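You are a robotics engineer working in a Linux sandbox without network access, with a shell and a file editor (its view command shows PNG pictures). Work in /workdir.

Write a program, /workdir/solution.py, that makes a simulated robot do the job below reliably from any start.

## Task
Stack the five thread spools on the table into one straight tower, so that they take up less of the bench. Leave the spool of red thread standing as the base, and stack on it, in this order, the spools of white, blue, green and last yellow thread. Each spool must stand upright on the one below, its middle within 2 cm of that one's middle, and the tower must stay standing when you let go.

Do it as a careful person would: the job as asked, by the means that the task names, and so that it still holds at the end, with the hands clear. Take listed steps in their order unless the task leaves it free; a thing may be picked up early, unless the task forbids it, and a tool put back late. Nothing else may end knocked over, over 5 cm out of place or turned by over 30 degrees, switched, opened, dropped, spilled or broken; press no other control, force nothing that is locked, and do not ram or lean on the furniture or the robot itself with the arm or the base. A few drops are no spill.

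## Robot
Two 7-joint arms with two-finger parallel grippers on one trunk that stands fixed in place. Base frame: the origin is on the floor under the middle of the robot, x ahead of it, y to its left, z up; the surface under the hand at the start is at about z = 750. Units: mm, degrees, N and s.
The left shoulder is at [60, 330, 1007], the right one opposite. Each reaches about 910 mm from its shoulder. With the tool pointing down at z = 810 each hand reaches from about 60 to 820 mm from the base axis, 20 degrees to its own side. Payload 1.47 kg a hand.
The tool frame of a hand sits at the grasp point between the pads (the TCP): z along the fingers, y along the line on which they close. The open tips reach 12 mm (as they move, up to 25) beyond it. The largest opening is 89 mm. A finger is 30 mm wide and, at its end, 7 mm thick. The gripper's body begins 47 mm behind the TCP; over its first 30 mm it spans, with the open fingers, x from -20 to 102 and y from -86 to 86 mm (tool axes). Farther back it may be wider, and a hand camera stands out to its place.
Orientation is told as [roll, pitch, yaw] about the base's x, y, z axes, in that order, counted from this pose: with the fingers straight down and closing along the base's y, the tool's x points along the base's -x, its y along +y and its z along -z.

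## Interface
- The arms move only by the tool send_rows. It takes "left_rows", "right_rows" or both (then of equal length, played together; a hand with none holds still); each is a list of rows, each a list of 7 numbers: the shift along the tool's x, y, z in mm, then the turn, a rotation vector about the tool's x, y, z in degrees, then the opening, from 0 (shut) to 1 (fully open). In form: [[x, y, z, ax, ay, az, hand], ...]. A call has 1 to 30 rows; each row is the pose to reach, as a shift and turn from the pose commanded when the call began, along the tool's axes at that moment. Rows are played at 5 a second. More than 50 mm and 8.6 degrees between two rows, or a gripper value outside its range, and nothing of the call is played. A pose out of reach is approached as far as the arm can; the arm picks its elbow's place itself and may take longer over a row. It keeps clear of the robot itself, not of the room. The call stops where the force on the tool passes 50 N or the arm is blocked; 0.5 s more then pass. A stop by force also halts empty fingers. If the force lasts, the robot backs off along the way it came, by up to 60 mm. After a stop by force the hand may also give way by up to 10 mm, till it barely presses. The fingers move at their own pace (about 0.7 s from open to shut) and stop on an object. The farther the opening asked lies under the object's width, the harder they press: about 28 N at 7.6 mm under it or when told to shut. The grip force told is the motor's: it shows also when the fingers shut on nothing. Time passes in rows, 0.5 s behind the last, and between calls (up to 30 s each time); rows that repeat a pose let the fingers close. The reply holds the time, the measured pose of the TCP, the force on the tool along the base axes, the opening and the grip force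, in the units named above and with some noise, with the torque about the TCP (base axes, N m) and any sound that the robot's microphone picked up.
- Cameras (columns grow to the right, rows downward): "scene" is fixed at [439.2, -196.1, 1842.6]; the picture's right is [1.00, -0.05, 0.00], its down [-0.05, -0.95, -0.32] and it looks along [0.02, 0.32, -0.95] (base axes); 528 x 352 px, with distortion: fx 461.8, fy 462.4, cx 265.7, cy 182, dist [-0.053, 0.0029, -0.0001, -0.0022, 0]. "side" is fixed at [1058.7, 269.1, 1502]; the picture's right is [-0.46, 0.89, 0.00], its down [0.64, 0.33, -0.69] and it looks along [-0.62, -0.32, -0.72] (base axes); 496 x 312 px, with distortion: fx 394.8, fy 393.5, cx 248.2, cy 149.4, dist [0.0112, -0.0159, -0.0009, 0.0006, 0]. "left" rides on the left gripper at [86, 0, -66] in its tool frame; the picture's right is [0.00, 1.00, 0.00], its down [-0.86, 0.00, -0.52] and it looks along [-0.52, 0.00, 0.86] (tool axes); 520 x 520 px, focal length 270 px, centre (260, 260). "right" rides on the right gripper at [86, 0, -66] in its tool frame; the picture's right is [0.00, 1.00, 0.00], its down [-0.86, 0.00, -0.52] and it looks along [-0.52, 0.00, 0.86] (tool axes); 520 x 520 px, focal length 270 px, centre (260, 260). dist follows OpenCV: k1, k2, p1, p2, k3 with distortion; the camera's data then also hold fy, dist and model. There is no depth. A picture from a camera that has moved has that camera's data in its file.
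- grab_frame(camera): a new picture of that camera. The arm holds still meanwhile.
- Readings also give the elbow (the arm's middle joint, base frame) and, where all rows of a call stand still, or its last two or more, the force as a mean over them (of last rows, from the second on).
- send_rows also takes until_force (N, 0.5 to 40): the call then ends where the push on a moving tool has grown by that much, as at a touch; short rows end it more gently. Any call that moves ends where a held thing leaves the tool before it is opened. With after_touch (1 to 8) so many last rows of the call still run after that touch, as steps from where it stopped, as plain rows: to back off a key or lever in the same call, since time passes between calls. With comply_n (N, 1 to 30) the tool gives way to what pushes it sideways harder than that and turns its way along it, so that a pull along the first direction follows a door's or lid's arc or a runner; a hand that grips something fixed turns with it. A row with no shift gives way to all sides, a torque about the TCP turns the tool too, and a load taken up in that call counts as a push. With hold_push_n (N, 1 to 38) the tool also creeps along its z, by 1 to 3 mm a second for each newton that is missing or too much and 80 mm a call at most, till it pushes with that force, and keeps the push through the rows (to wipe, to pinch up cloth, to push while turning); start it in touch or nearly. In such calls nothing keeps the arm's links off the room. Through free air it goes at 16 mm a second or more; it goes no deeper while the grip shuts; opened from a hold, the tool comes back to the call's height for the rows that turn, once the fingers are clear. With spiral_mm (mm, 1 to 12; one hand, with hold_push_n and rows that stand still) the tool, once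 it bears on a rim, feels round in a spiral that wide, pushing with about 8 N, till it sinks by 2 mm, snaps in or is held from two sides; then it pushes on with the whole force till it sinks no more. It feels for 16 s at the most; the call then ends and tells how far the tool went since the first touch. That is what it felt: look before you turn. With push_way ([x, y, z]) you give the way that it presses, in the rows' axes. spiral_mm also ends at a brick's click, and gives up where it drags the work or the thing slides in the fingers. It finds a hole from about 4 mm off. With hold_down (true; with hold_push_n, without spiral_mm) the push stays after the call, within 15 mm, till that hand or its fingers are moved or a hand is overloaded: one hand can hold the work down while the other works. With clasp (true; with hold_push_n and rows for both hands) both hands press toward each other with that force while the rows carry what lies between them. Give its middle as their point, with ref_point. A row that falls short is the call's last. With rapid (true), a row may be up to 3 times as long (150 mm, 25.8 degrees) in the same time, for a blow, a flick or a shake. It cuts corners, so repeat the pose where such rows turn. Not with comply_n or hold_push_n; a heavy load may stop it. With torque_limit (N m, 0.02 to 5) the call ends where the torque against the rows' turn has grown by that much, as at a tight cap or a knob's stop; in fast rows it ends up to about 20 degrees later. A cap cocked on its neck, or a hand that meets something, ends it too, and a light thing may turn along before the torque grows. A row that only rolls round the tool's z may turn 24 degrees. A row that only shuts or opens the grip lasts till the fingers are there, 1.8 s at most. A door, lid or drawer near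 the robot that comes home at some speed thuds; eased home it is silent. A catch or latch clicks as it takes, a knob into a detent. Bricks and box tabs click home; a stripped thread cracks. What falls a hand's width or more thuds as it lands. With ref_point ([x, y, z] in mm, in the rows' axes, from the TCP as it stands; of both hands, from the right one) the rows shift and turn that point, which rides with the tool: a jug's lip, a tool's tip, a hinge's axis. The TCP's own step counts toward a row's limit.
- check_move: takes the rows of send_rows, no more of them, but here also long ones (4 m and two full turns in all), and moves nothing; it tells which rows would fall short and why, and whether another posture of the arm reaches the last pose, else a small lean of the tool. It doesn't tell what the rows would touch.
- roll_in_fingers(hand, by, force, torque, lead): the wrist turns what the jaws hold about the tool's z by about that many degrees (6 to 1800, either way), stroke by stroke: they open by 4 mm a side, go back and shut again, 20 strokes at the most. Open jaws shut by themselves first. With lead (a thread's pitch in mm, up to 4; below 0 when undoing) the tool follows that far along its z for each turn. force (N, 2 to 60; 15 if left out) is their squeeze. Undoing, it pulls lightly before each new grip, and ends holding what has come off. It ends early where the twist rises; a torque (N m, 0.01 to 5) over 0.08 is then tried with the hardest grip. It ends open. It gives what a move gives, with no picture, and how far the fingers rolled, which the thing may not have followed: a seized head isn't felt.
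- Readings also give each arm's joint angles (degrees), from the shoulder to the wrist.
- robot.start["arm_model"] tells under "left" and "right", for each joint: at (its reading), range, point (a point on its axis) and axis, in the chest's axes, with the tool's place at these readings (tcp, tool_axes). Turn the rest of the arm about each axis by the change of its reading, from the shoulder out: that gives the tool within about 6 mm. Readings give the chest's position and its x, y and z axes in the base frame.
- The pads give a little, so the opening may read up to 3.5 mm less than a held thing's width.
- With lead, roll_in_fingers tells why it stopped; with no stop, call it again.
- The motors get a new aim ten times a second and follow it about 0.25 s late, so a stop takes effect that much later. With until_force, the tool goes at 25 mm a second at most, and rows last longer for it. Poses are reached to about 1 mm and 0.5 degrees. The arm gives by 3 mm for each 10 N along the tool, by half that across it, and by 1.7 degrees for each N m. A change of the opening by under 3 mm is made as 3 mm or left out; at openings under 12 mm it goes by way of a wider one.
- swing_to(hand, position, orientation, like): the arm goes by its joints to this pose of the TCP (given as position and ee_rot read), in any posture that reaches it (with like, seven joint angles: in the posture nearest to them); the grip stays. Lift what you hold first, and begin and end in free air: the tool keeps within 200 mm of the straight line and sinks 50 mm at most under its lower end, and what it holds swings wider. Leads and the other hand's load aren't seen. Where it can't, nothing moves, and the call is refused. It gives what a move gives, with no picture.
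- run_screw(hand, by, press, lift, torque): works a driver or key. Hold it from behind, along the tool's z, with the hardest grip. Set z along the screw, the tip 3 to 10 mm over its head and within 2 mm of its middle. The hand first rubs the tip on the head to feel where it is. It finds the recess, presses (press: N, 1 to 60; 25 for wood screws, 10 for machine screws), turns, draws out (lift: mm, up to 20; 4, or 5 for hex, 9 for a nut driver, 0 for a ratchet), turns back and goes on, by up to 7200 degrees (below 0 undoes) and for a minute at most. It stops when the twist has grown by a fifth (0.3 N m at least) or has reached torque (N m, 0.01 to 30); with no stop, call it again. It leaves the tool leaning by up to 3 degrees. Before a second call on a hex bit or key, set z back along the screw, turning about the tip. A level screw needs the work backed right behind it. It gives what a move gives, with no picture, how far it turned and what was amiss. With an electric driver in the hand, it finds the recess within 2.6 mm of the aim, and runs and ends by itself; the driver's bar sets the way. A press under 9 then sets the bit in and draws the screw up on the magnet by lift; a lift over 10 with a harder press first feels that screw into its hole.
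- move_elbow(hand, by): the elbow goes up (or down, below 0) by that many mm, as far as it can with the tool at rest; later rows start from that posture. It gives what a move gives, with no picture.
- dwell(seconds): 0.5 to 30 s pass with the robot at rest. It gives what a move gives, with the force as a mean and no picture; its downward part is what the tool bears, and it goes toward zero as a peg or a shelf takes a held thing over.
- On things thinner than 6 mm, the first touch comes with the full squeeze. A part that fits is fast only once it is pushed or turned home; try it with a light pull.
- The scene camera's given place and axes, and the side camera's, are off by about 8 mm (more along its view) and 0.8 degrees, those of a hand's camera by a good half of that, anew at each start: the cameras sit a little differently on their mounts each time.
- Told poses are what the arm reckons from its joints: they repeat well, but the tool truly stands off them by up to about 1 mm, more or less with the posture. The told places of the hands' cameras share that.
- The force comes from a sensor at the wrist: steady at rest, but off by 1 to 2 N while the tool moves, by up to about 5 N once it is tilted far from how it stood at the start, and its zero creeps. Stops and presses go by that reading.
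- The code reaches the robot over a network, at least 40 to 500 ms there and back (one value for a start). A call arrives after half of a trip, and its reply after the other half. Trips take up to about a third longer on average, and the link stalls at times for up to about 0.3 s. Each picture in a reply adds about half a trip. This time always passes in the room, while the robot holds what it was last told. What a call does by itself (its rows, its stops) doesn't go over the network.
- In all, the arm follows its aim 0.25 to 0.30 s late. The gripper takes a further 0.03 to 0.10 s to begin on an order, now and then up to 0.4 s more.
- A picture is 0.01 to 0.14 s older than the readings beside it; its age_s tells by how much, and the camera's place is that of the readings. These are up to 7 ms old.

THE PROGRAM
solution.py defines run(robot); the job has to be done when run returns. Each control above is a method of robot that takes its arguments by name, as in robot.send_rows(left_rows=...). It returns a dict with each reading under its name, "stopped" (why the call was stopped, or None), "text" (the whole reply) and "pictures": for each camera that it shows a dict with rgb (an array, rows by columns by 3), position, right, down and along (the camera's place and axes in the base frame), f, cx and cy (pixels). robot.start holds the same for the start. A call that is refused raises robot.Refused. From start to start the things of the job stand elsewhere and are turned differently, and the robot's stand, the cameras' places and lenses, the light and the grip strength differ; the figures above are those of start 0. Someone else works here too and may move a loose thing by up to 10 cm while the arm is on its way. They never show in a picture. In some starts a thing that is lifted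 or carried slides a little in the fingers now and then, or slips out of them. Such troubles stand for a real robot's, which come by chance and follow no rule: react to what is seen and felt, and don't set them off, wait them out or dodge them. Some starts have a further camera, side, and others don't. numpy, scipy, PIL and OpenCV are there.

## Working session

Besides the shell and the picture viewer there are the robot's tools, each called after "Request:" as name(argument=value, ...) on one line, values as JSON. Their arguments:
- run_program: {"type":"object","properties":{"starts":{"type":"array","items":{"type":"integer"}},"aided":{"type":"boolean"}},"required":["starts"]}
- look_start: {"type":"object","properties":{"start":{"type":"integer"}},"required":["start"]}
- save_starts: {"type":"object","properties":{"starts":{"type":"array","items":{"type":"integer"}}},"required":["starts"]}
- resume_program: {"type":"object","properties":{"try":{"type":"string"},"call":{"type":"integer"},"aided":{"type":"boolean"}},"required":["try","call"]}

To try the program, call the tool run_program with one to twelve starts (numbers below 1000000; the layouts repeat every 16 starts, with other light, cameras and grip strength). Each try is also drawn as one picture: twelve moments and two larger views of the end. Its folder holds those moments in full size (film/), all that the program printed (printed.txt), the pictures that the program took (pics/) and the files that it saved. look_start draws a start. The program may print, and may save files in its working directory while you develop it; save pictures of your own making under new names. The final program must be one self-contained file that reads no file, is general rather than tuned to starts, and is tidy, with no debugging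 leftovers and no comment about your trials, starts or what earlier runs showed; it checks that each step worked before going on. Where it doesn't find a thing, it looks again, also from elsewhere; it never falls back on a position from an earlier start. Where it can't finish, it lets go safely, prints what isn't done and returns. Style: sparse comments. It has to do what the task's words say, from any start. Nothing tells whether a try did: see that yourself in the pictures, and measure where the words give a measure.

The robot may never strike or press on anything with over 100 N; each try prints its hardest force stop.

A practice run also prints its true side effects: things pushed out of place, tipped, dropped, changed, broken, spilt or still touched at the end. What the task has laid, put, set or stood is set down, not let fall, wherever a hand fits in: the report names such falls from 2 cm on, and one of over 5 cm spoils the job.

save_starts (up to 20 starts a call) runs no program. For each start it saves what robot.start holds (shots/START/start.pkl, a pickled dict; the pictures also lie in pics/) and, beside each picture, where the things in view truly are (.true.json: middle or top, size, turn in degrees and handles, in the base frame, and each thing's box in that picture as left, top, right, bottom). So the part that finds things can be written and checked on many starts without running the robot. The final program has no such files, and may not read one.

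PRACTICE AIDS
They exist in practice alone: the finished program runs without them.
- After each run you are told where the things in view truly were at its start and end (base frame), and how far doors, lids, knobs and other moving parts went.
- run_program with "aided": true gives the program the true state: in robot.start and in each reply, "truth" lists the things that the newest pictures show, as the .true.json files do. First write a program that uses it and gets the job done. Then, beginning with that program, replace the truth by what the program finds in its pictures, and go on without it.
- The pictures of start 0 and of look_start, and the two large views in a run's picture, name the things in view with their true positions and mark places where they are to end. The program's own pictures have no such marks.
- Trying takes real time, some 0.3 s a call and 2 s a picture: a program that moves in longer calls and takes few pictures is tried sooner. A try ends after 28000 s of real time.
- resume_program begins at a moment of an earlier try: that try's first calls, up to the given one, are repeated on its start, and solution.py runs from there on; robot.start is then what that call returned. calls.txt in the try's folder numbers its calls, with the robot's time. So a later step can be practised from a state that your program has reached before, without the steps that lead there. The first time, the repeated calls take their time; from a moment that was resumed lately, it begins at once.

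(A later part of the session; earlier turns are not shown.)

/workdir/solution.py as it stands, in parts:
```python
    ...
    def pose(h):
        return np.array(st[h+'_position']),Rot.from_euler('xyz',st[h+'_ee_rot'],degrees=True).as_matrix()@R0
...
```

```bash
mkdir -p /workdir/dev; cd /workdir; cat > dev/aided.py <<'E'
import pickle
import numpy as np
from scipy.spatial.transform import Rotation
np.set_printoptions(precision=1,suppress=True,linewidth=200)
TABLE=750.; RADIUS=14.; HEIGHT=42.6
SHOULDER={'left':np.array([60,330,1007.]),'right':np.array([60,-330,1007.])}
DOWN=np.diag([-1.,1,-1])
UP=np.array([0,0,1.])
def orient(h,t):
    return Rotation.from_euler('ZY',[h,-t],degrees=True).as_matrix()@np.diag([1.,-1,-1])
def ahead(h): return np.array([np.cos(np.radians(h)),np.sin(np.radians(h)),0])
def box(x,y,z,step=7):
    g=np.meshgrid(*[np.linspace(a,b,int(np.ceil((b-a)/step))+1) for a,b in(x,y,z)],indexing='ij')
    m=np.ones(g[0].shape,bool); m[1:-1,1:-1,1:-1]=False
    return np.stack([a[m] for a in g],1)
def hand_points(w):
    w=w/2
    half=np.vstack([box((-15,15),(w,w+8),(0,24)),box((-15,15),(w,w+14),(-15,0)),box((-16,16),(w,w+28),(-30,-15)),box((-19,19),(w,w+42),(-77,-30),10),
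        box((-20,104),(0,22),(-90,-47),11),box((-40,40),(0,64),(-150,-77),14),box((-46,46),(0,46),(-290,-150),16)])
    return np.vstack([half,half*[1,-1,1]])
HP=hand_points(44)
def wrist(side,pose):
    R=orient(*pose[3:]); z=R[:,2]; j=pose[:3]-247*z; d=SHOULDER[side]-j; u=d-z*(d@z)
    return j+76*u/np.linalg.norm(u)
def spare(side,pose): return 648.8-np.linalg.norm(wrist(side,pose)-SHOULDER[side])
def clearance(side,pose,cyl):
    R=orient(*pose[3:]); P=pose[:3]+HP@R.T; r=np.zeros(len(P))
    w=wrist(side,pose); F=w+np.linspace(0,.5,8)[:,None]*(SHOULDER[side]+[0,0,150]-w)
    P=np.vstack([P,F]); r=np.r_[r,np.full(8,65.)]
    best=99
    for x,y,top,rad in cyl:
        a=np.hypot(P[:,0]-x,P[:,1]-y)-rad; b=P[:,2]-top
        best=min(best,(np.hypot(np.maximum(a,0),np.maximum(b,0))+np.minimum(np.maximum(a,b),0)-r).min())
    return best
def radial(side,p): d=p[:2]-SHOULDER[side][:2]; return np.degrees(np.arctan2(d[1],d[0]))
LOG=[]
class Arm:
    def __init__(s,robot,side): s.robot=robot; s.side=side; s.g=89.; s.r=robot.start
    def read(s,k): return np.array(s.r[f'{s.side}_{k}'])
    def home(s):
        s.park=np.array([380,np.sign(SHOULDER[s.side][1])*360,1070,0,15.])
        e=Rotation.from_matrix(orient(*s.park[3:])@DOWN).as_euler('xyz',degrees=True)
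        s.r=s.robot.swing_to(hand=s.side,position=list(s.park[:3]),orientation=list(e),like=[0,-20,0,100,0,70,0]); s.pose=s.park.copy()
        print(s.side,'home',s.read('joint angles'))
    def move(s,*goals,g=None,step=40,hold=1,**k):
        if g is not None: s.g=g
        path=[];a=s.pose
        for b in goals:
            b=np.array(b,float); d=b-a
            n=int(max(1,np.ceil(np.linalg.norm(d[:3])/step),np.ceil(np.hypot(*d[3:])/8)))
            path+=[a+d*i/n for i in range(1,n+1)]; a=b
        path+=[a]*hold
        for i in range(0,len(path),30):
            R=orient(*s.pose[3:]); part=path[i:i+30]
            rows=[[*map(float,R.T@(p[:3]-s.pose[:3])),*map(float,Rotation.from_matrix(R.T@orient(*p[3:])).as_rotvec(degrees=True)),s.g/89] for p in part]
            s.r=s.robot.send_rows(**{s.side+'_rows':rows},**k)
            p=s.read('position')
            if s.r['stopped']:
                d=part[-1]-s.pose; t=np.clip((p-s.pose[:3])@d[:3]/(d[:3]@d[:3]+1e-9),0,1); s.pose=s.pose+t*d
                print('  stopped',s.r['stopped'][:150],p,s.read('wrist_force'),s.read('opening'),[ (k,v) for k,v in s.r.items() if 'sound' in k or 'hear' in k]); return False
            s.pose=part[-1]
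            if np.linalg.norm(p-s.pose[:3])>2.5 and i+30>=len(path): print('  OFF',p-s.pose[:3],s.r['text'])
            ex=[l for l in s.r['text'].split('\n') if not l.startswith(('left','right','chest','time_s'))]
            if ex: print('  text',ex)
        return True
    def look(s,tag):
        r=s.robot.grab_frame(camera=s.side); T=[t for t in r['truth'] if 'spool' in t['name']]
        LOG.append(dict(tag=tag,side=s.side,pose=s.pose.copy(),pic=r['pictures'][s.side],truth=r['truth'],read={k:v for k,v in s.r.items() if k not in('pictures','truth')}))
        print(tag,s.r['time_s'],s.side,s.pose,s.read('opening'),s.read('finger_force'),[(t['centre'],t['tilt']) for t in T])
        return T
def run(robot):
    try: job(robot)
    finally: pickle.dump(dict(log=LOG,start=robot.start),open('log.pkl','wb'))
def job(robot):
    arms={k:Arm(robot,k) for k in SHOULDER}
    for a in arms.values(): a.home()
    for k,a in arms.items():
        sg=np.sign(SHOULDER[k][1])
        for p in ([520,sg*170,1060,0,30],[640,sg*40,1040,-sg*10,35],[600,sg*200,1000,-sg*70,20],[580,-sg*20,1000,sg*45,45]):
            a.move(p); T=a.look('survey')
        a.move(a.park)
    cur=None
    def pos(T): return [np.array(t['centre']) for t in T]
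    level=1; tries=0
    while level<5 and tries<12:
        tries+=1
        i=[1,0,2,3,4][level]
        S=pos(T); 
        if T[i]['tilt']%180>10 and T[i]['tilt']%180<170 or len(T)<5:
            print('LYING')
            a=cur
            a.move([*a.pose[:2],1000,*a.pose[3:]],g=89)
            for dx,dy,h,t,z in((-60,0,0,30,1000),(-20,40,-40,20,950),(-40,-40,40,40,920),(0,0,0,0,900)):
                a.move([S[i][0]+dx,S[i][1]+dy,z+20*level,radial(a.side,S[i])+h,t]); a.look('lying')
            return
        base=pos(T)[[1,0,2,3,4][level-1]]
        B=[t for t in robot.start['truth'] if t['name']=='spares box lid']+[t for l in LOG for t in l['truth'] if t['name']=='spares box lid']
        bc=[]
        if B:
            c=np.array(B[0]['centre']); u=np.array([-.93,.36]); v=np.array([.36,.93])
            bc=[(*(c[:2]+u*p+v*q),900,15) for p in(-70,-45,-20,20,45,70) for q in (-85,-60,-30,0)]
        def cyl(skip): return [(p[0],p[1],p[2]+21.5,14) for j,p in enumerate(S) if j not in skip]+bc
        def best(side,p,z,tilt,c):
            out=(-1e9,None)
            for dh in range(-120,121,15):
                q=np.array([p[0],p[1],z,radial(side,p)+dh,tilt])
                if min(spare(side,q),spare(side,q+[0,0,60,0,0]))<8: continue
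                sc=min(clearance(side,q,c),18)-abs(dh)*.04
                if sc>out[0]: out=(sc,q)
            return out
        def plan(dst,z):
            opts=[]
            for side in arms:
                for tilt in(0,10,20,30,40,48):
                    s1,q1=best(side,S[i],TABLE+34,tilt,cyl([i]))
                    if q1 is None: continue
                    s2,q2=best(side,dst,z+34,tilt,[c for c in cyl([i]) if np.hypot(c[0]-dst[0],c[1]-dst[1])>10])
                    if q2 is not None: opts.append((min(s1,s2)-abs(tilt-10)*.08+(cur is arms[side]),side,q1,q2))
            return max(opts,key=lambda o:o[0]) if opts else None
        o=plan(base,TABLE+HEIGHT*level); staged=False
        if o is None or o[0]<2:
            print('staging',o)
            c=[np.array([x,y,771.]) for x in(620,660,700) for y in range(-100,101,25)]
            dst=max(c,key=lambda p:min(np.linalg.norm((p-s)[:2]) for s in S)); o=plan(dst,TABLE); staged=True
        print('plan',level,o)
        _,side,q1,q2=o; a=arms[side]
        if cur is not None and cur is not a: cur.move([*cur.pose[:2],1030,*cur.pose[3:]],cur.park)
        cur=a; hi=max(TABLE+HEIGHT*level+90,960)
        a.move([*a.pose[:2],max(hi,a.pose[2]),*a.pose[3:]],[*(q1[:3]-30*ahead(q1[3]))[:2],hi,*q1[3:]],g=44)
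        T=a.look('high')
        if np.linalg.norm(pos(T)[i]-S[i])>2: print('MOVED'); continue
        a.move(q1+[0,0,55,0,0]); T=a.look('pre')
        if np.linalg.norm(pos(T)[i]-S[i])>2: print('MOVED'); continue
        a.move(q1,step=15); T=a.look('around')
        if np.linalg.norm(pos(T)[i]-S[i])>2: print('MOVED'); a.move(q1+[0,0,55,0,0]); continue
        a.move(q1,g=0); T=a.look('gripped')
        ok=a.move(q1+[0,0,62,0,0],step=15); T=a.look('lifted')
        pre=q2+np.r_[-36*ahead(q2[3])+18*UP,0,0]
        z=max(pre[2],a.pose[2])
        if ok and a.read('opening')>20: ok=a.move([*a.pose[:2],z,*a.pose[3:]],[*pre[:2],z,*pre[3:]],pre,step=25); T=a.look('preplace')
        if not ok or a.read('opening')<20:
            print('DROPPED'); a.move([*a.pose[:2],hi,*a.pose[3:]],g=44,hold=5); T=a.look('dropped'); continue
        if not staged: q2[:2]=pos(T)[[1,0,2,3,4][level-1]][:2]
        off=pos(T)[i]+[0,0,12.7]-a.read('position'); print('  in hand',off,T[i]['tilt'])
        q2[:3]-=off*(np.abs(off)>1.5)
        a.move(q2+[0,0,18,0,0],q2+[0,0,6,0,0],step=12); T=a.look('above')
        a.move(q2+[0,0,-5,0,0],step=1,until_force=2,hold=0); T=a.look('touch')
        a.move(a.pose,g=44,hold=2)
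        a.move(a.pose+[0,0,55,0,0],step=14); T=a.look('after')
        if not staged and abs(pos(T)[i][2]-771-HEIGHT*level)<4: level+=1
    a.move([*(a.pose[:3]-120*ahead(a.pose[3]))[:2],1030,a.pose[3],30]); a.look('final')
    a.move([*(a.pose[:3]-70*ahead(a.pose[3]))[:2],980,a.pose[3],55]); a.look('final')
    a.move(a.park)
E
cp dev/aided.py solution.py
```

```text
(no output)
```

Request:
run_program(starts=[0,1,2,3], aided=true)

```text
start 0: the program ran to its end; ended at 125 s after 101 calls; force stops 0; side effects: none; picture: runs/004_start0/film.png
truly, at the start (base frame, mm): thread spool middle [639.0, -46.0, 771.0], turned -36.0 degrees; thread spool middle [609.0, 79.0, 771.0], turned 7.0 degrees; thread spool middle [476.0, 263.0, 771.0], turned 77.0 degrees; thread spool middle [638.0, 246.0, 771.0], turned -2.0 degrees; thread spool middle [679.0, 89.0, 771.0], turned -174.0 degrees; old coin cell middle [714.0, -578.0, 753.0], turned 110.0 degrees; read button middle [759.0, -538.0, 774.0], slid to -0.0 (shut 0.0, open 2.0); new coin cell middle [711.0, -452.0, 753.0], turned -50.0 degrees; reader switch middle [759.0, -480.0, 777.0], slid to 0.0 (shut 0.0, open 12.0); brass wool tin middle [765.0, -735.0, 765.0], turned -90.0 degrees; tester button middle [750.0, -393.0, 774.0], slid to -0.0 (shut 0.0, open 2.0); tip thermometer middle [820.0, -635.0, 762.0], turned -90.0 degrees; sensor reader middle [825.0, -510.0, 762.0], turned -90.0 degrees; bare sensor board middle [722.0, -347.0, 753.0], turned -95.0 degrees; cell tester middle [800.0, -385.0, 764.0], turned -90.0 degrees; spares box lid middle [820.0, 376.0, 898.0], turned to -0.0 degrees (shut 0.0, open 150.0)
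truly, at the end (base frame, mm): thread spool middle [610.0, 79.0, 814.0], turned -28.0 degrees; thread spool middle [609.0, 79.0, 771.0], turned 7.0 degrees; thread spool middle [610.0, 79.0, 857.0], turned 62.0 degrees; thread spool middle [611.0, 79.0, 900.0], turned -18.0 degrees; thread spool middle [611.0, 80.0, 943.0], turned 153.0 degrees
truly, parts that move: read button slides from 0 (shut) to 2 (open) mm: -0 at the start, -0 to -0 on the way, -0 at the end; reader switch slides from 0 (shut) to 12 (open) mm: 0 at the start, 0 to 0 on the way, 0 at the end; tester button slides from 0 (shut) to 2 (open) mm: -0 at the start, -0 to -0 on the way, -0 at the end; spares box lid turns from 0 (shut) to 150 (open) degrees: -0 at the start, -0 to -0 on the way, -0 at the end; valve nut turns from 0 (shut) to 720 (open) degrees: 0 at the start, 0 to 0 on the way, 0 at the end; zip bag flap turns from 0 (shut) to 120 (open) degrees: -0 at the start, -0 to -0 on the way, -0 at the end; zip bag flap turns from 0 (shut) to 120 (open) degrees: -0 at the start, -0 to -0 on the way, -0 at the end; zip bag flap turns from 0 (shut) to 120 (open) degrees: -0 at the start, -0 to -0 on the way, -0 at the end
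83612974), 'left', array([679. ,  89. , 784. ,   8.7,   0. ]), array([611. ,  79. , 954.4, -24.5,   0. ]))
high 100.9 left [ 649.3   84.4 1010.4    8.7    0. ] 43.7 0.1 [([610.0, 79.0, 814.0], 0), ([609.0, 79.0, 771.0], 0), ([611.0, 79.0, 857.0], 0), ([611.0, 79.0, 900.0], 0), ([679.0, 89.0, 771.0], 0)]
pre 102.8 left [679.   89.  839.    8.7   0. ] 43.7 0.0 [([610.0, 79.0, 814.0], 0), ([609.0, 79.0, 771.0], 0), ([610.0, 79.0, 857.0], 0), ([611.0, 79.0, 900.0], 0), ([679.0, 89.0, 771.0], 0)]
around 104.6 left [679.   89.  784.    8.7   0. ] 43.7 0.0 [([610.0, 79.0, 814.0], 0), ([609.0, 79.0, 771.0], 0), ([610.0, 79.0, 857.0], 0), ([611.0, 79.0, 900.0], 0), ([679.0, 89.0, 771.0], 0)]
gripped 106.0 left [679.   89.  784.    8.7   0. ] 27.3 28.1 [([610.0, 79.0, 814.0], 0), ([609.0, 79.0, 771.0], 0), ([610.0, 79.0, 857.0], 0), ([611.0, 79.0, 900.0], 0), ([679.0, 89.0, 772.0], 0)]
lifted 107.9 left [679.   89.  846.    8.7   0. ] 27.3 27.4 [([610.0, 79.0, 814.0], 0), ([609.0, 79.0, 771.0], 0), ([610.0, 79.0, 857.0], 0), ([610.0, 79.0, 900.0], 0), ([679.0, 89.0, 834.0], 0)]
preplace 111.3 left [578.2  93.9 972.4 -24.5   0. ] 27.3 28.1 [([610.0, 79.0, 814.0], 0), ([609.0, 79.0, 771.0], 0), ([610.0, 79.0, 857.0], 0), ([610.0, 79.0, 900.0], 0), ([578.0, 95.0, 960.0], 0)]
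  in hand [-0.4  0.6  0.2] 0
above 113.0 left [610.   79.  960.4 -24.5   0. ] 27.3 28.0 [([610.0, 79.0, 814.0], 0), ([609.0, 79.0, 771.0], 0), ([610.0, 79.0, 857.0], 0), ([610.0, 79.0, 900.0], 0), ([610.0, 79.0, 947.0], 0)]
  stopped stopped in row 8 (left hand): the force on the tool changed by as much as was asked; the commanded pose now lies on the row's line, as far along as th [610.9  78.6 955.8] [-0.2 -0.3  1. ] 27.3 []
touch 115.3 left [610.   79.  955.8 -24.5   0. ] 27.3 28.0 [([610.0, 79.0, 814.0], 0), ([609.0, 79.0, 771.0], 0), ([610.0, 79.0, 857.0], 0), ([611.0, 79.0, 900.0], 0), ([611.0, 79.0, 943.0], 0)]
after 118.5 left [ 610.    79.  1010.8  -24.5    0. ] 43.7 0.0 [([610.0, 79.0, 814.0], 0), ([609.0, 79.0, 771.0], 0), ([610.0, 79.0, 857.0], 0), ([611.0, 79.0, 900.0], 0), ([611.0, 80.0, 943.0], 0)]
final 120.3 left [ 500.8  128.7 1030.   -24.5   30. ] 43.7 0.0 [([610.0, 79.0, 814.0], 0), ([609.0, 79.0, 771.0], 0), ([610.0, 79.0, 857.0], 0), ([611.0, 79.0, 900.0], 0), ([611.0, 80.0, 943.0], 0)]
final 122.3 left [437.1 157.8 980.  -24.5  55. ] 43.7 0.0 [([610.0, 79.0, 814.0], 0), ([609.0, 79.0, 771.0], 0), ([610.0, 79.0, 857.0], 0), ([611.0, 79.0, 900.0], 0), ([611.0, 80.0, 943.0], 0)]

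start 1: the program ran to its end; ended at 130 s after 102 calls; force stops 0; side effects: none; picture: runs/004_start1/film.png
truly, at the start (base frame, mm): thread spool middle [619.0, -19.0, 771.0], turned 164.0 degrees; thread spool middle [580.0, 97.0, 771.0], turned 92.0 degrees; thread spool middle [681.0, -36.0, 771.0], turned -117.0 degrees; thread spool middle [806.0, 49.0, 771.0], turned 86.0 degrees; thread spool middle [752.0, -118.0, 771.0], turned -71.0 degrees; bare sensor board middle [772.0, -447.0, 753.0], turned -95.0 degrees; sensor board middle [856.0, -81.0, 753.0], turned -77.0 degrees; tester button middle [800.0, -493.0, 774.0], slid to -0.0 (shut 0.0, open 2.0); old coin cell middle [850.0, -56.0, 753.0], turned -77.0 degrees; new coin cell middle [761.0, -552.0, 753.0], turned -50.0 degrees
truly, at the end (base frame, mm): thread spool middle [580.0, 97.0, 814.0], turned 172.0 degrees; thread spool middle [580.0, 97.0, 771.0], turned 92.0 degrees; thread spool middle [580.0, 97.0, 857.0], turned -110.0 degrees; thread spool middle [580.0, 97.0, 900.0], turned 83.0 degrees; thread spool middle [579.0, 97.0, 943.0], turned -49.0 degrees
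truly, parts that move: tester button slides from 0 (shut) to 2 (open) mm: -0 at the start, -0 to -0 on the way, -0 at the end; spares box lid turns from 0 (shut) to 150 (open) degrees: -0 at the start, -0 to -0 on the way, -0 at the end; zip bag flap turns from 0 (shut) to 120 (open) degrees: -0 at the start, -0 to -0 on the way, -0 at the end; valve nut turns from 0 (shut) to 720 (open) degrees: 0 at the start, 0 to 0 on the way, 0 at the end; zip bag flap turns from 0 (shut) to 120 (open) degrees: -0 at the start, -0 to -0 on the way, -0 at the end; zip bag flap turns from 0 (shut) to 120 (open) degrees: -0 at the start, -0 to -0 on the way, -0 at the end; zip bag flap turns from 0 (shut) to 120 (open) degrees: -0 at the start, -0 to -0 on the way, -0 at the end
ray([ 752., -118.,  784.,   17.,   10.]), array([580. ,  97. , 954.4,  39.4,  10. ]))
high 104.2 right [ 723.3 -126.8 1010.4   17.    10. ] 43.9 0.0 [([580.0, 97.0, 814.0], 0), ([580.0, 97.0, 771.0], 0), ([580.0, 96.0, 857.0], 0), ([580.0, 97.0, 900.0], 0), ([752.0, -118.0, 771.0], 0)]
pre 106.1 right [ 752. -118.  839.   17.   10.] 43.9 0.0 [([580.0, 97.0, 814.0], 0), ([580.0, 97.0, 771.0], 0), ([580.0, 96.0, 857.0], 0), ([580.0, 97.0, 900.0], 0), ([752.0, -118.0, 771.0], 0)]
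around 107.8 right [ 752. -118.  784.   17.   10.] 43.9 0.1 [([580.0, 97.0, 814.0], 0), ([580.0, 97.0, 771.0], 0), ([580.0, 96.0, 857.0], 0), ([580.0, 97.0, 900.0], 0), ([752.0, -118.0, 771.0], 0)]
gripped 109.1 right [ 752. -118.  784.   17.   10.] 27.1 27.8 [([580.0, 97.0, 814.0], 0), ([580.0, 97.0, 771.0], 0), ([580.0, 96.0, 857.0], 0), ([580.0, 97.0, 900.0], 0), ([752.0, -117.0, 772.0], 0)]
lifted 111.0 right [ 752. -118.  846.   17.   10.] 27.1 27.9 [([580.0, 97.0, 814.0], 0), ([580.0, 97.0, 771.0], 0), ([580.0, 96.0, 857.0], 0), ([580.0, 97.0, 900.0], 0), ([751.0, -117.0, 833.0], 0)]
preplace 115.8 right [552.2  74.2 972.4  39.4  10. ] 27.1 28.3 [([580.0, 97.0, 814.0], 0), ([580.0, 97.0, 771.0], 0), ([580.0, 96.0, 857.0], 0), ([580.0, 97.0, 900.0], 0), ([551.0, 75.0, 960.0], 1)]
  in hand [-0.7  0.7 -0.8] 1
above 117.5 right [580.   97.  960.4  39.4  10. ] 27.1 27.9 [([580.0, 97.0, 814.0], 0), ([580.0, 97.0, 771.0], 0), ([580.0, 96.0, 857.0], 0), ([580.0, 97.0, 900.0], 0), ([579.0, 97.0, 948.0], 1)]
  stopped stopped in row 8 (right hand): the force on the tool changed by as much as was asked; the commanded pose now lies on the row's line, as far along as t [579.9  97.1 956.6] [ 0.7 -0.4  1. ] 27.1 []
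touch 119.8 right [580.   97.  956.6  39.4  10. ] 27.1 27.7 [([580.0, 97.0, 814.0], 0), ([580.0, 97.0, 771.0], 0), ([580.0, 97.0, 857.0], 0), ([581.0, 97.0, 900.0], 0), ([580.0, 97.0, 943.0], 1)]
after 123.2 right [ 580.    97.  1011.6   39.4   10. ] 43.9 0.1 [([580.0, 97.0, 814.0], 0), ([580.0, 97.0, 771.0], 0), ([580.0, 97.0, 857.0], 0), ([580.0, 97.0, 900.0], 0), ([579.0, 97.0, 943.0], 0)]
final 124.9 right [ 487.3   20.8 1030.    39.4   30. ] 43.9 0.1 [([580.0, 97.0, 814.0], 0), ([580.0, 97.0, 771.0], 0), ([580.0, 97.0, 857.0], 0), ([580.0, 97.0, 900.0], 0), ([579.0, 97.0, 943.0], 0)]
final 127.2 right [433.2 -23.6 980.   39.4  55. ] 43.9 0.0 [([580.0, 97.0, 814.0], 0), ([580.0, 97.0, 771.0], 0), ([580.0, 97.0, 857.0], 0), ([580.0, 97.0, 900.0], 0), ([579.0, 97.0, 943.0], 0)]

start 2: the program ran to its end; ended at 218 s after 180 calls; force stops 2, the hardest at 61 N; side effects: spool b tipped; boxed spool tipped; boxed spool tipped; picture: runs/004_start2/film.png
truly, at the start (base frame, mm): thread spool middle [709.0, 36.0, 771.0], turned 52.0 degrees; thread spool middle [611.0, -122.0, 771.0], turned 50.0 degrees; thread spool middle [680.0, 86.0, 771.0], turned -95.0 degrees; thread spool middle [736.0, 196.0, 771.0], turned -13.0 degrees; thread spool middle [668.0, -140.0, 771.0], turned 85.0 degrees
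truly, at the end (base frame, mm): thread spool middle [233.0, 10.0, 56.0], turned 77.0 degrees; thread spool middle [587.0, -124.0, 771.0], turned 53.0 degrees; thread spool middle [0.0, -174.0, 60.0], turned -12.0 degrees; thread spool middle [618.0, -185.0, 764.0], turned -149.0 degrees; thread spool middle [616.0, -122.0, 771.0], turned 137.0 degrees
truly, parts that move: zip bag flap turns from 0 (shut) to 120 (open) degrees: -0 at the start, -0 to -0 on the way, -0 at the end; spares box lid turns from 0 (shut) to 150 (open) degrees: -0 at the start, -0 to -0 on the way, -0 at the end; valve nut turns from 0 (shut) to 720 (open) degrees: 0 at the start, 0 to 0 on the way, 0 at the end; zip bag flap turns from 0 (shut) to 120 (open) degrees: -0 at the start, -0 to -0 on the way, -0 at the end; zip bag flap turns from 0 (shut) to 120 (open) degrees: -0 at the start, -0 to -0 on the way, -0 at the end; tester button slides from 0 (shut) to 2 (open) mm: -0 at the start, -0 to -0 on the way, -0 at the end
3.1, -44.1, 124.3, -37.1, 46.6, 63.4]
right_elbow: [89.2, -367.2, 1301.1]
right joints allow a turn about the tool's z of: [110.0, -250.0]
chest position: [-0.0, 0.0, 1006.9]
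chest axes: [[1.0, -0.0001, -0.0001], [0.0001, 1.0, 0.0], [0.0001, 0.0, 1.0]]
stops so far: 2, the hardest at 61 N
  text ['stops so far: 2, the hardest at 61 N']
final 213.8 right [ 506.  -107.4 1030.   -10.4   30. ] 43.9 0.0 [([233.0, 10.0, 56.0], 78), ([587.0, -124.0, 771.0], 0), ([0.0, -174.0, 60.0], 90), ([618.0, -185.0, 764.0], 90), ([616.0, -122.0, 771.0], 0)]
  OFF [ 23.9 -11.2   4.7] time_s: 215.5
left_position: [379.7, 359.6, 1070.6]
left_ee_rot: [-0.4, 15.0, 179.7]
left_wrist_force: [0.4, 0.1, -0.6]
left_wrist_torque: [-0.02, 0.03, 0.01]
left_opening: 43.6
left_finger_force: 0.0
left_joint angles: [51.0, -58.5, -34.2, 138.3, -36.3, 81.6, 28.9]
left_elbow: [-60.2, 525.2, 1196.7]
right_position: [461.0, -106.0, 984.7]
right_ee_rot: [-4.1, 53.8, 166.9]
right_wrist_force: [0.0, -0.4, 0.3]
right_wrist_torque: [0.05, 0.02, 0.07]
right_opening: 43.9
right_finger_force: 0.0
right_joint angles: [66.4, -20.0, -23.0, 146.4, -82.7, 46.3, 113.2]
right_elbow: [57.0, -388.7, 1299.0]
right joints allow a turn about the tool's z of: [60.0, -280.0]
chest position: [-0.0, 0.0, 1006.9]
chest axes: [[1.0, 0.0, 0.0], [0.0, 1.0, 0.0], [0.0, 0.0, 1.0]]
stops so far: 2, the hardest at 61 N
  text ['stops so far: 2, the hardest at 61 N']
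final 215.5 right [437.1 -94.8 980.  -10.4  55. ] 43.9 0.0 [([233.0, 10.0, 56.0], 78), ([587.0, -124.0, 771.0], 0), ([0.0, -174.0, 60.0], 90), ([618.0, -185.0, 764.0], 90), ([616.0, -122.0, 771.0], 0)]
  OFF [ 27.1 -15.5  -7.3] time_s: 218.1
left_position: [379.7, 359.6, 1070.6]
left_ee_rot: [-0.4, 15.0, 179.7]
left_wrist_force: [0.5, -0.3, -0.5]
left_wrist_torque: [0.02, 0.05, 0.02]
left_opening: 43.6
left_finger_force: 0.0
left_joint angles: [50.9, -58.5, -34.2, 138.3, -36.3, 81.6, 28.9]
left_elbow: [-60.2, 525.2, 1196.7]
right_position: [407.1, -375.5, 1062.7]
right_ee_rot: [-2.9, 14.4, 179.9]
right_wrist_force: [0.1, 0.0, 0.0]
right_wrist_torque: [0.0, 0.02, 0.01]
right_opening: 43.9
right_finger_force: 0.0
right_joint angles: [61.0, -62.0, -43.5, 134.4, -42.8, 83.7, 30.9]
right_elbow: [-25.0, -557.8, 1178.1]
right joints allow a turn about the tool's z of: [240.0, -230.0]
chest position: [-0.0, 0.0, 1006.9]
chest axes: [[1.0, -0.0001, 0.0], [0.0001, 1.0, 0.0], [0.0, 0.0, 1.0]]
stops so far: 2, the hardest at 61 N
  text ['stops so far: 2, the hardest at 61 N']

start 3: the program ran to its end; ended at 172 s after 113 calls; force stops 0; side effects: none; picture: runs/004_start3/film.png
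truly, at the start (base frame, mm): thread spool middle [662.0, -170.0, 771.0], turned 152.0 degrees; thread spool middle [745.0, -21.0, 771.0], turned -160.0 degrees; thread spool middle [462.0, 109.0, 771.0], turned -99.0 degrees; thread spool middle [568.0, -55.0, 771.0], turned -104.0 degrees; thread spool middle [627.0, -101.0, 771.0], turned 44.0 degrees; bare sensor board middle [722.0, -397.0, 753.0], turned -95.0 degrees; spares box lid middle [820.0, 326.0, 898.0], turned to -0.0 degrees (shut 0.0, open 150.0)
truly, at the end (base frame, mm): thread spool middle [746.0, -20.0, 814.0], turned 162.0 degrees; thread spool middle [745.0, -21.0, 771.0], turned -160.0 degrees; thread spool middle [747.0, -19.0, 857.0], turned -89.0 degrees; thread spool middle [748.0, -20.0, 900.0], turned -94.0 degrees; thread spool middle [749.0, -20.0, 943.0], turned 55.0 degrees
truly, parts that move: spares box lid turns from 0 (shut) to 150 (open) degrees: -0 at the start, -0 to -0 on the way, -0 at the end; valve nut turns from 0 (shut) to 720 (open) degrees: 0 at the start, 0 to 0 on the way, 0 at the end; zip bag flap turns from 0 (shut) to 120 (open) degrees: -0 at the start, -0 to -0 on the way, -0 at the end; zip bag flap turns from 0 (shut) to 120 (open) degrees: -0 at the start, -0 to -0 on the way, -0 at the end; zip bag flap turns from 0 (shut) to 120 (open) degrees: -0 at the start, -0 to -0 on the way, -0 at the end; tester button slides from 0 (shut) to 2 (open) mm: -0 at the start, -0 to -0 on the way, -0 at the end; reader switch slides from 0 (shut) to 12 (open) mm: 0 at the start, 0 to 0 on the way, 0 at the end
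. , -20. , 954.4, -27. ,  30. ]))
high 140.0 left [ 603.1  -82.8 1010.4  -37.2   30. ] 44.0 0.0 [([746.0, -20.0, 814.0], 0), ([745.0, -21.0, 771.0], 0), ([747.0, -19.0, 857.0], 0), ([748.0, -20.0, 900.0], 0), ([627.0, -101.0, 771.0], 0)]
pre 142.7 left [ 627.  -101.   839.   -37.2   30. ] 44.0 0.1 [([746.0, -20.0, 814.0], 0), ([745.0, -21.0, 771.0], 0), ([747.0, -19.0, 857.0], 0), ([748.0, -20.0, 900.0], 0), ([627.0, -101.0, 771.0], 0)]
around 145.0 left [ 627.  -101.   784.   -37.2   30. ] 44.0 0.1 [([746.0, -20.0, 814.0], 0), ([745.0, -21.0, 771.0], 0), ([747.0, -19.0, 857.0], 0), ([748.0, -20.0, 900.0], 0), ([627.0, -101.0, 771.0], 0)]
gripped 147.2 left [ 627.  -101.   784.   -37.2   30. ] 26.7 23.6 [([746.0, -20.0, 814.0], 0), ([745.0, -21.0, 771.0], 0), ([747.0, -19.0, 857.0], 0), ([748.0, -20.0, 900.0], 0), ([627.0, -101.0, 772.0], 0)]
lifted 149.7 left [ 627.  -101.   846.   -37.2   30. ] 26.7 24.6 [([746.0, -20.0, 814.0], 0), ([745.0, -21.0, 771.0], 0), ([747.0, -19.0, 857.0], 0), ([748.0, -20.0, 900.0], 0), ([627.0, -101.0, 833.0], 0)]
preplace 153.8 left [715.9  -3.7 972.4 -27.   30. ] 26.7 24.2 [([746.0, -20.0, 814.0], 0), ([745.0, -21.0, 771.0], 0), ([747.0, -19.0, 857.0], 0), ([748.0, -20.0, 900.0], 0), ([717.0, -3.0, 960.0], 0)]
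  in hand [0.8 0.  0.4] 0
above 156.4 left [748.  -20.  960.4 -27.   30. ] 26.7 23.6 [([746.0, -20.0, 814.0], 0), ([745.0, -21.0, 771.0], 0), ([747.0, -19.0, 857.0], 0), ([748.0, -20.0, 900.0], 0), ([749.0, -20.0, 947.0], 0)]
  stopped stopped in row 8 (left hand): the force on the tool changed by as much as was asked; the commanded pose now lies on the row's line, as far along as th [748.4 -19.7 956.1] [0.1 0.5 1.4] 26.7 []
touch 159.3 left [748.  -20.  956.1 -27.   30. ] 26.7 24.2 [([746.0, -20.0, 814.0], 0), ([745.0, -21.0, 771.0], 0), ([747.0, -19.0, 857.0], 0), ([749.0, -20.0, 900.0], 0), ([749.0, -20.0, 943.0], 0)]
after 163.4 left [ 748.   -20.  1011.1  -27.    30. ] 44.0 0.0 [([746.0, -20.0, 814.0], 0), ([745.0, -21.0, 771.0], 0), ([747.0, -19.0, 857.0], 0), ([748.0, -20.0, 900.0], 0), ([749.0, -20.0, 943.0], 0)]
final 165.8 left [ 641.    34.4 1030.   -27.    30. ] 44.0 0.0 [([746.0, -20.0, 814.0], 0), ([745.0, -21.0, 771.0], 0), ([747.0, -19.0, 857.0], 0), ([748.0, -20.0, 900.0], 0), ([749.0, -20.0, 943.0], 0)]
final 168.4 left [578.7  66.2 980.  -27.   55. ] 44.0 0.2 [([746.0, -20.0, 814.0], 0), ([745.0, -21.0, 771.0], 0), ([747.0, -19.0, 857.0], 0), ([748.0, -20.0, 900.0], 0), ([749.0, -20.0, 943.0], 0)]
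```

```bash
cd /workdir; grep -v -E '^(left|right|chest)[_ ][a-z]*[a-z_ ]*:' runs/004_start2/printed.txt | sed 's/\.0//g' | cut -c1-260 | sed -n 9,75p
```

```text
survey 28.9 right [ 600. -200. 1000.   70.   20.] 88.7 0.1 [([709, 36, 771], 0), ([611, -122, 771], 0), ([680, 86, 771], 0), ([736, 196, 771], 0), ([668, -140, 771], 0)]
survey 32.9 right [ 580.   20. 1000.  -45.   45.] 88.7 0.1 [([709, 36, 771], 0), ([611, -122, 771], 0), ([680, 86, 771], 0), ([736, 196, 771], 0), ([668, -140, 771], 0)]
plan 1 (17.4, 'left', array([709. ,  36. , 784. , -39.4,  10. ]), array([ 611. , -122. ,  826.6,  -39.4,   10. ]))
high 40.4 left [685.8  55.  960.  -39.4  10. ] 43.6 0 [([709, 36, 771], 0), ([611, -122, 771], 0), ([680, 86, 771], 0), ([736, 196, 771], 0), ([668, -140, 771], 0)]
pre 42.1 left [709.   36.  839.  -39.4  10. ] 43.6 0.1 [([651, 41, 771], 0), ([611, -122, 771], 0), ([680, 86, 771], 0), ([736, 196, 771], 0), ([668, -140, 771], 0)]
MOVED
plan 1 (17.4, 'right', array([651. ,  41. , 784. ,  47.1,  10. ]), array([ 611. , -122. ,  826.6,   20.7,   10. ]))
high 51.1 right [630.6  19.  960.   47.1  10. ] 43.9 0.1 [([651, 41, 771], 0), ([611, -122, 771], 0), ([680, 86, 771], 0), ([736, 196, 771], 0), ([668, -140, 771], 0)]
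pre 52.9 right [651.   41.  839.   47.1  10. ] 43.9 0.2 [([651, 41, 771], 0), ([611, -122, 771], 0), ([680, 86, 771], 0), ([736, 196, 771], 0), ([668, -140, 771], 0)]
around 54.7 right [651.   41.  784.   47.1  10. ] 43.9 0.1 [([651, 41, 771], 0), ([611, -122, 771], 0), ([680, 86, 771], 0), ([736, 196, 771], 0), ([668, -140, 771], 0)]
gripped 56.1 right [651.   41.  784.   47.1  10. ] 27.2 27.5 [([651, 41, 772], 0), ([611, -122, 771], 0), ([680, 86, 771], 0), ([736, 196, 771], 0), ([668, -140, 771], 0)]
lifted 58.1 right [651.   41.  846.   47.1  10. ] 27.2 28.4 [([651, 41, 834], 0), ([611, -122, 771], 0), ([680, 86, 771], 0), ([736, 196, 771], 0), ([668, -140, 771], 0)]
preplace 61.1 right [ 577.3 -134.7  844.6   20.7   10. ] 27.2 28.2 [([578, -135, 832], 0), ([611, -122, 771], 0), ([680, 86, 771], 0), ([736, 196, 771], 0), ([668, -140, 771], 0)]
  in hand [ 1.   0.  -0.1] 0
above 62.8 right [ 611.  -122.   832.6   20.7   10. ] 27.2 27.8 [([612, -122, 820], 0), ([611, -122, 771], 0), ([680, 86, 771], 0), ([736, 196, 771], 0), ([668, -140, 771], 0)]
  stopped stopped in row 8 (right hand): the force on the tool changed by as much as was asked; the commanded pose now lies on the row's line, as far along as t [ 611.2 -121.6  827. ] [0.1 0.1 0.6] 27.2 []
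touch 65.1 right [ 611.  -122.   827.    20.7   10. ] 27.2 28 [([612, -121, 814], 0), ([611, -122, 771], 0), ([680, 86, 771], 0), ([736, 196, 771], 0), ([668, -140, 771], 0)]
after 68.3 right [ 611.  -122.   882.    20.7   10. ] 43.6 0.1 [([612, -121, 814], 0), ([611, -122, 771], 0), ([680, 86, 771], 0), ([736, 196, 771], 0), ([668, -140, 771], 0)]
plan 2 (19, 'right', array([680. ,  86. , 784. ,  33.9,  10. ]), array([ 612. , -121. ,  869.2,   20.7,   10. ]))
high 71.2 right [655.1  69.3 960.   33.9  10. ] 43.6 0 [([612, -121, 814], 0), ([611, -122, 771], 0), ([680, 86, 771], 0), ([736, 196, 771], 0), ([668, -140, 771], 0)]
pre 73 right [680.   86.  839.   33.9  10. ] 43.6 0.1 [([612, -121, 814], 0), ([611, -122, 771], 0), ([680, 86, 771], 0), ([736, 196, 771], 0), ([668, -140, 771], 0)]
around 74.8 right [680.   86.  784.   33.9  10. ] 43.6 0.1 [([612, -121, 814], 0), ([611, -122, 771], 0), ([680, 86, 771], 0), ([736, 196, 771], 0), ([668, -140, 771], 0)]
gripped 76.4 right [680.   86.  784.   33.9  10. ] 27.2 26.9 [([612, -121, 814], 0), ([611, -122, 771], 0), ([680, 86, 772], 0), ([736, 196, 771], 0), ([668, -140, 771], 0)]
lifted 78.4 right [680.   86.  846.   33.9  10. ] 27.2 28.1 [([612, -121, 814], 0), ([611, -122, 771], 0), ([679, 85, 834], 1), ([736, 196, 771], 0), ([668, -140, 771], 0)]
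preplace 82 right [ 578.3 -133.7  887.2   20.7   10. ] 27.2 28.2 [([612, -121, 814], 0), ([611, -122, 771], 0), ([578, -134, 875], 0), ([736, 196, 771], 0), ([668, -140, 771], 0)]
  in hand [-0.3 -0.3  0.3] 0
above 83.7 right [ 612.  -121.   875.2   20.7   10. ] 27.2 27.3 [([612, -121, 814], 0), ([611, -122, 771], 0), ([611, -122, 863], 0), ([736, 196, 771], 0), ([668, -140, 771], 0)]
  stopped stopped in row 9 (right hand): the force on the tool changed by as much as was asked; the commanded pose now lies on the row's line, as far along as t [ 612.1 -121.   869.8] [ 0.  -0.2  0.9] 27.2 []
touch 86.2 right [ 612.  -121.   869.8   20.7   10. ] 27.2 28.4 [([612, -121, 814], 0), ([611, -122, 771], 0), ([612, -121, 857], 0), ([736, 196, 771], 0), ([668, -140, 771], 0)]
after 89.7 right [ 612.  -121.   924.8   20.7   10. ] 43.6 0 [([612, -122, 814], 0), ([611, -122, 771], 0), ([612, -121, 857], 0), ([736, 196, 771], 0), ([668, -140, 771], 0)]
plan 3 (18, 'left', array([736. , 196. , 784. , -11.2,  10. ]), array([ 612. , -121. ,  911.8,  -39.2,   10. ]))
high 96.3 left [706.6 201.8 967.8 -11.2  10. ] 43.6 0.1 [([612, -122, 814], 0), ([611, -122, 771], 0), ([612, -121, 857], 0), ([736, 196, 771], 0), ([668, -140, 771], 0)]
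pre 98.1 left [736.  196.  839.  -11.2  10. ] 43.6 0.1 [([612, -122, 814], 0), ([611, -122, 771], 0), ([612, -121, 857], 0), ([736, 196, 771], 0), ([668, -140, 771], 0)]
around 99.9 left [736.  196.  784.  -11.2  10. ] 43.6 0.1 [([612, -122, 814], 0), ([611, -122, 771], 0), ([612, -121, 857], 0), ([736, 196, 771], 0), ([668, -140, 771], 0)]
gripped 101.5 left [736.  196.  784.  -11.2  10. ] 27.2 28.2 [([612, -122, 814], 0), ([611, -122, 771], 0), ([612, -121, 857], 0), ([736, 195, 772], 0), ([668, -140, 771], 0)]
lifted 103.5 left [736.  196.  846.  -11.2  10. ] 27.2 27.8 [([612, -122, 814], 0), ([611, -122, 771], 0), ([612, -121, 857], 0), ([736, 194, 834], 0), ([668, -140, 771], 0)]
preplace 108.2 left [584.1 -98.2 929.8 -39.2  10. ] 27.2 27.9 [([612, -122, 814], 0), ([611, -122, 771], 0), ([612, -121, 857], 0), ([583, -100, 918], 0), ([668, -140, 771], 0)]
  in hand [ 0.5 -1.1  1.7] 0
above 110.2 left [ 612.  -121.   916.1  -39.2   10. ] 27.2 27.8 [([612, -122, 814], 0), ([611, -122, 771], 0), ([612, -121, 857], 0), ([611, -123, 904], 0), ([668, -140, 771], 0)]
  stopped stopped in row 6 (left hand): the force on the tool changed by as much as was asked; the commanded pose now lies on the row's line, as far along as th [ 610.6 -122.   911.9] [0.2 0.1 0.6] 27.2 []
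touch 112.2 left [ 612.  -121.   911.9  -39.2   10. ] 27.2 27.9 [([612, -122, 814], 0), ([611, -122, 771], 0), ([612, -122, 857], 0), ([611, -123, 900], 0), ([668, -140, 771], 0)]
after 115.4 left [ 612.  -121.   966.9  -39.2   10. ] 43.6 0.2 [([612, -121, 814], 0), ([611, -122, 771], 0), ([612, -121, 857], 0), ([611, -123, 900], 0), ([668, -140, 771], 0)]
plan 4 (np.float64(3.7706719518295877), 'right', array([ 668. , -140. ,  784. ,  -12.6,    0. ]), array([ 611. , -123. ,  954.4,   20.6,    0. ]))
high 123 right [ 638.7 -133.4 1010.4  -12.6    0. ] 43.6 0 [([612, -121, 814], 0), ([611, -122, 771], 0), ([612, -121, 857], 0), ([611, -123, 900], 0), ([668, -140, 771], 0)]
pre 125 right [ 668.  -140.   839.   -12.6    0. ] 43.6 0.1 [([612, -121, 814], 0), ([611, -122, 771], 0), ([612, -121, 857], 0), ([611, -123, 900], 0), ([668, -140, 771], 0)]
  stopped stopped in row 5 (right hand): the force on the tool passed its limit at 61 N (the readings are from after the stop); the commanded pose is now the me [ 677.7 -137.1  837.5] [0.6 0.6 4.3] 43.6 []
around 126.7 right [ 668.  -140.   837.5  -12.6    0. ] 43.6 0.1 [([614, -122, 815], 5), ([611, -122, 772], 1), ([618, -123, 858], 6), ([622, -126, 901], 6), ([668, -140, 771], 0)]
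  stopped stopped in row 3 (right hand): the force on the tool passed its limit at 52 N (the readings are from after the stop); the commanded pose is now the me [ 688.3 -141.2  832.8] [-0.4  0.7 -0.2] 0 []
gripped 128 right [ 668.  -140.   832.8  -12.6    0. ] 0 0 [([544, -109, 776], 70), ([626, -123, 771], 0), ([493, -104, 776], 69), ([582, -136, 791], 99), ([668, -140, 771], 0)]
  OFF [22.6 -3.   1.6] time_s: 129.2
right joints allow a turn about the tool's z of: [170, -200]
heard: thud, thud, thud, thud
stops so far: 2, the hardest at 61 N
  text ['heard: thud, thud, thud, thud', 'stops so far: 2, the hardest at 61 N']
lifted 129.2 right [ 668.  -140.   846.   -12.6    0. ] 0 0 [([233, 11, 56], 78), ([634, -124, 771], 0), ([21, -179, 60], 90), ([618, -185, 764], 90), ([668, -140, 771], 0)]
DROPPED
  OFF [24.7 -9.9  1.5] time_s: 132
right joints allow a turn about the tool's z of: [160, -200]
stops so far: 2, the hardest at 61 N
  text ['stops so far: 2, the hardest at 61 N']
dropped 132 right [ 668.  -140.  1010.4  -12.6    0. ] 44.5 0 [([233, 10, 56], 78), ([634, -124, 771], 0), ([1, -174, 60], 90), ([618, -185, 764], 90), ([668, -140, 771], 0)]
plan 4 (np.float64(11.938384082748279), 'right', array([ 668. , -140. ,  784. ,  -27.6,    0. ]), array([ 618. , -185. ,  954.4,   14.6,    0. ]))
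  OFF [ 24.6 -10.2   3.1] time_s: 133.9
right joints allow a turn about the tool's z of: [150, -220]
stops so far: 2, the hardest at 61 N
  text ['stops so far: 2, the hardest at 61 N']
high 133.9 right [ 641.4 -126.1 1010.4  -27.6    0. ] 44.5 0 [([233, 10, 56], 78), ([634, -124, 771], 0), ([0, -174, 60], 90), ([618, -185, 764], 90), ([668, -140, 771], 0)]
```

View /workdir/runs/004_start2/film.png

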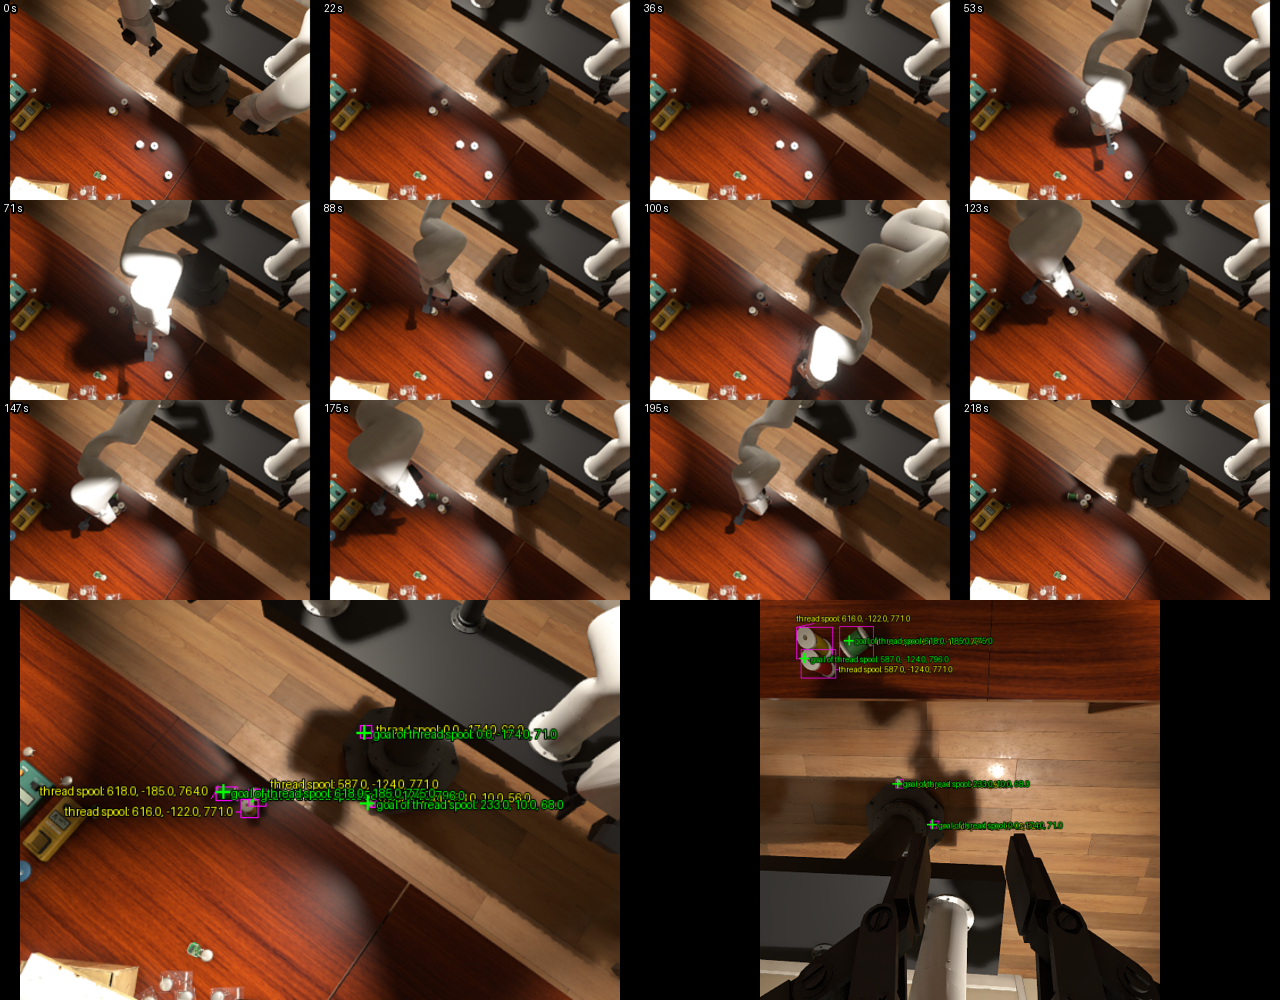

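```bash
cd /workdir; python3 - <<'E'
s=open('dev/aided.py').read()
s=s[:s.index('def job(robot)')]+'''
def job(robot):
    arms={k:Arm(robot,k) for k in SHOULDER}
    for a in arms.values(): a.home()
    L,R=arms['left'],arms['right']
    L.move([560,330,1040,-90,60],[560,260,1000,-90,110])
    for p,g in (([560,-120,950,0,0],44),([560,-120,950,90,0],44),([560,-120,950,90,0],27),([620,-120,950,0,45],44),([560,-120,950,-90,0],44)):
        R.move(p,g=g,hold=4); L.look('shape'); LOG[-1]['other']=R.pose.copy(); LOG[-1]['g']=g; LOG[-1]['elbow']=R.read('elbow')
'''
open('solution.py','w').write(s)
E
```

```text
(no output)
```

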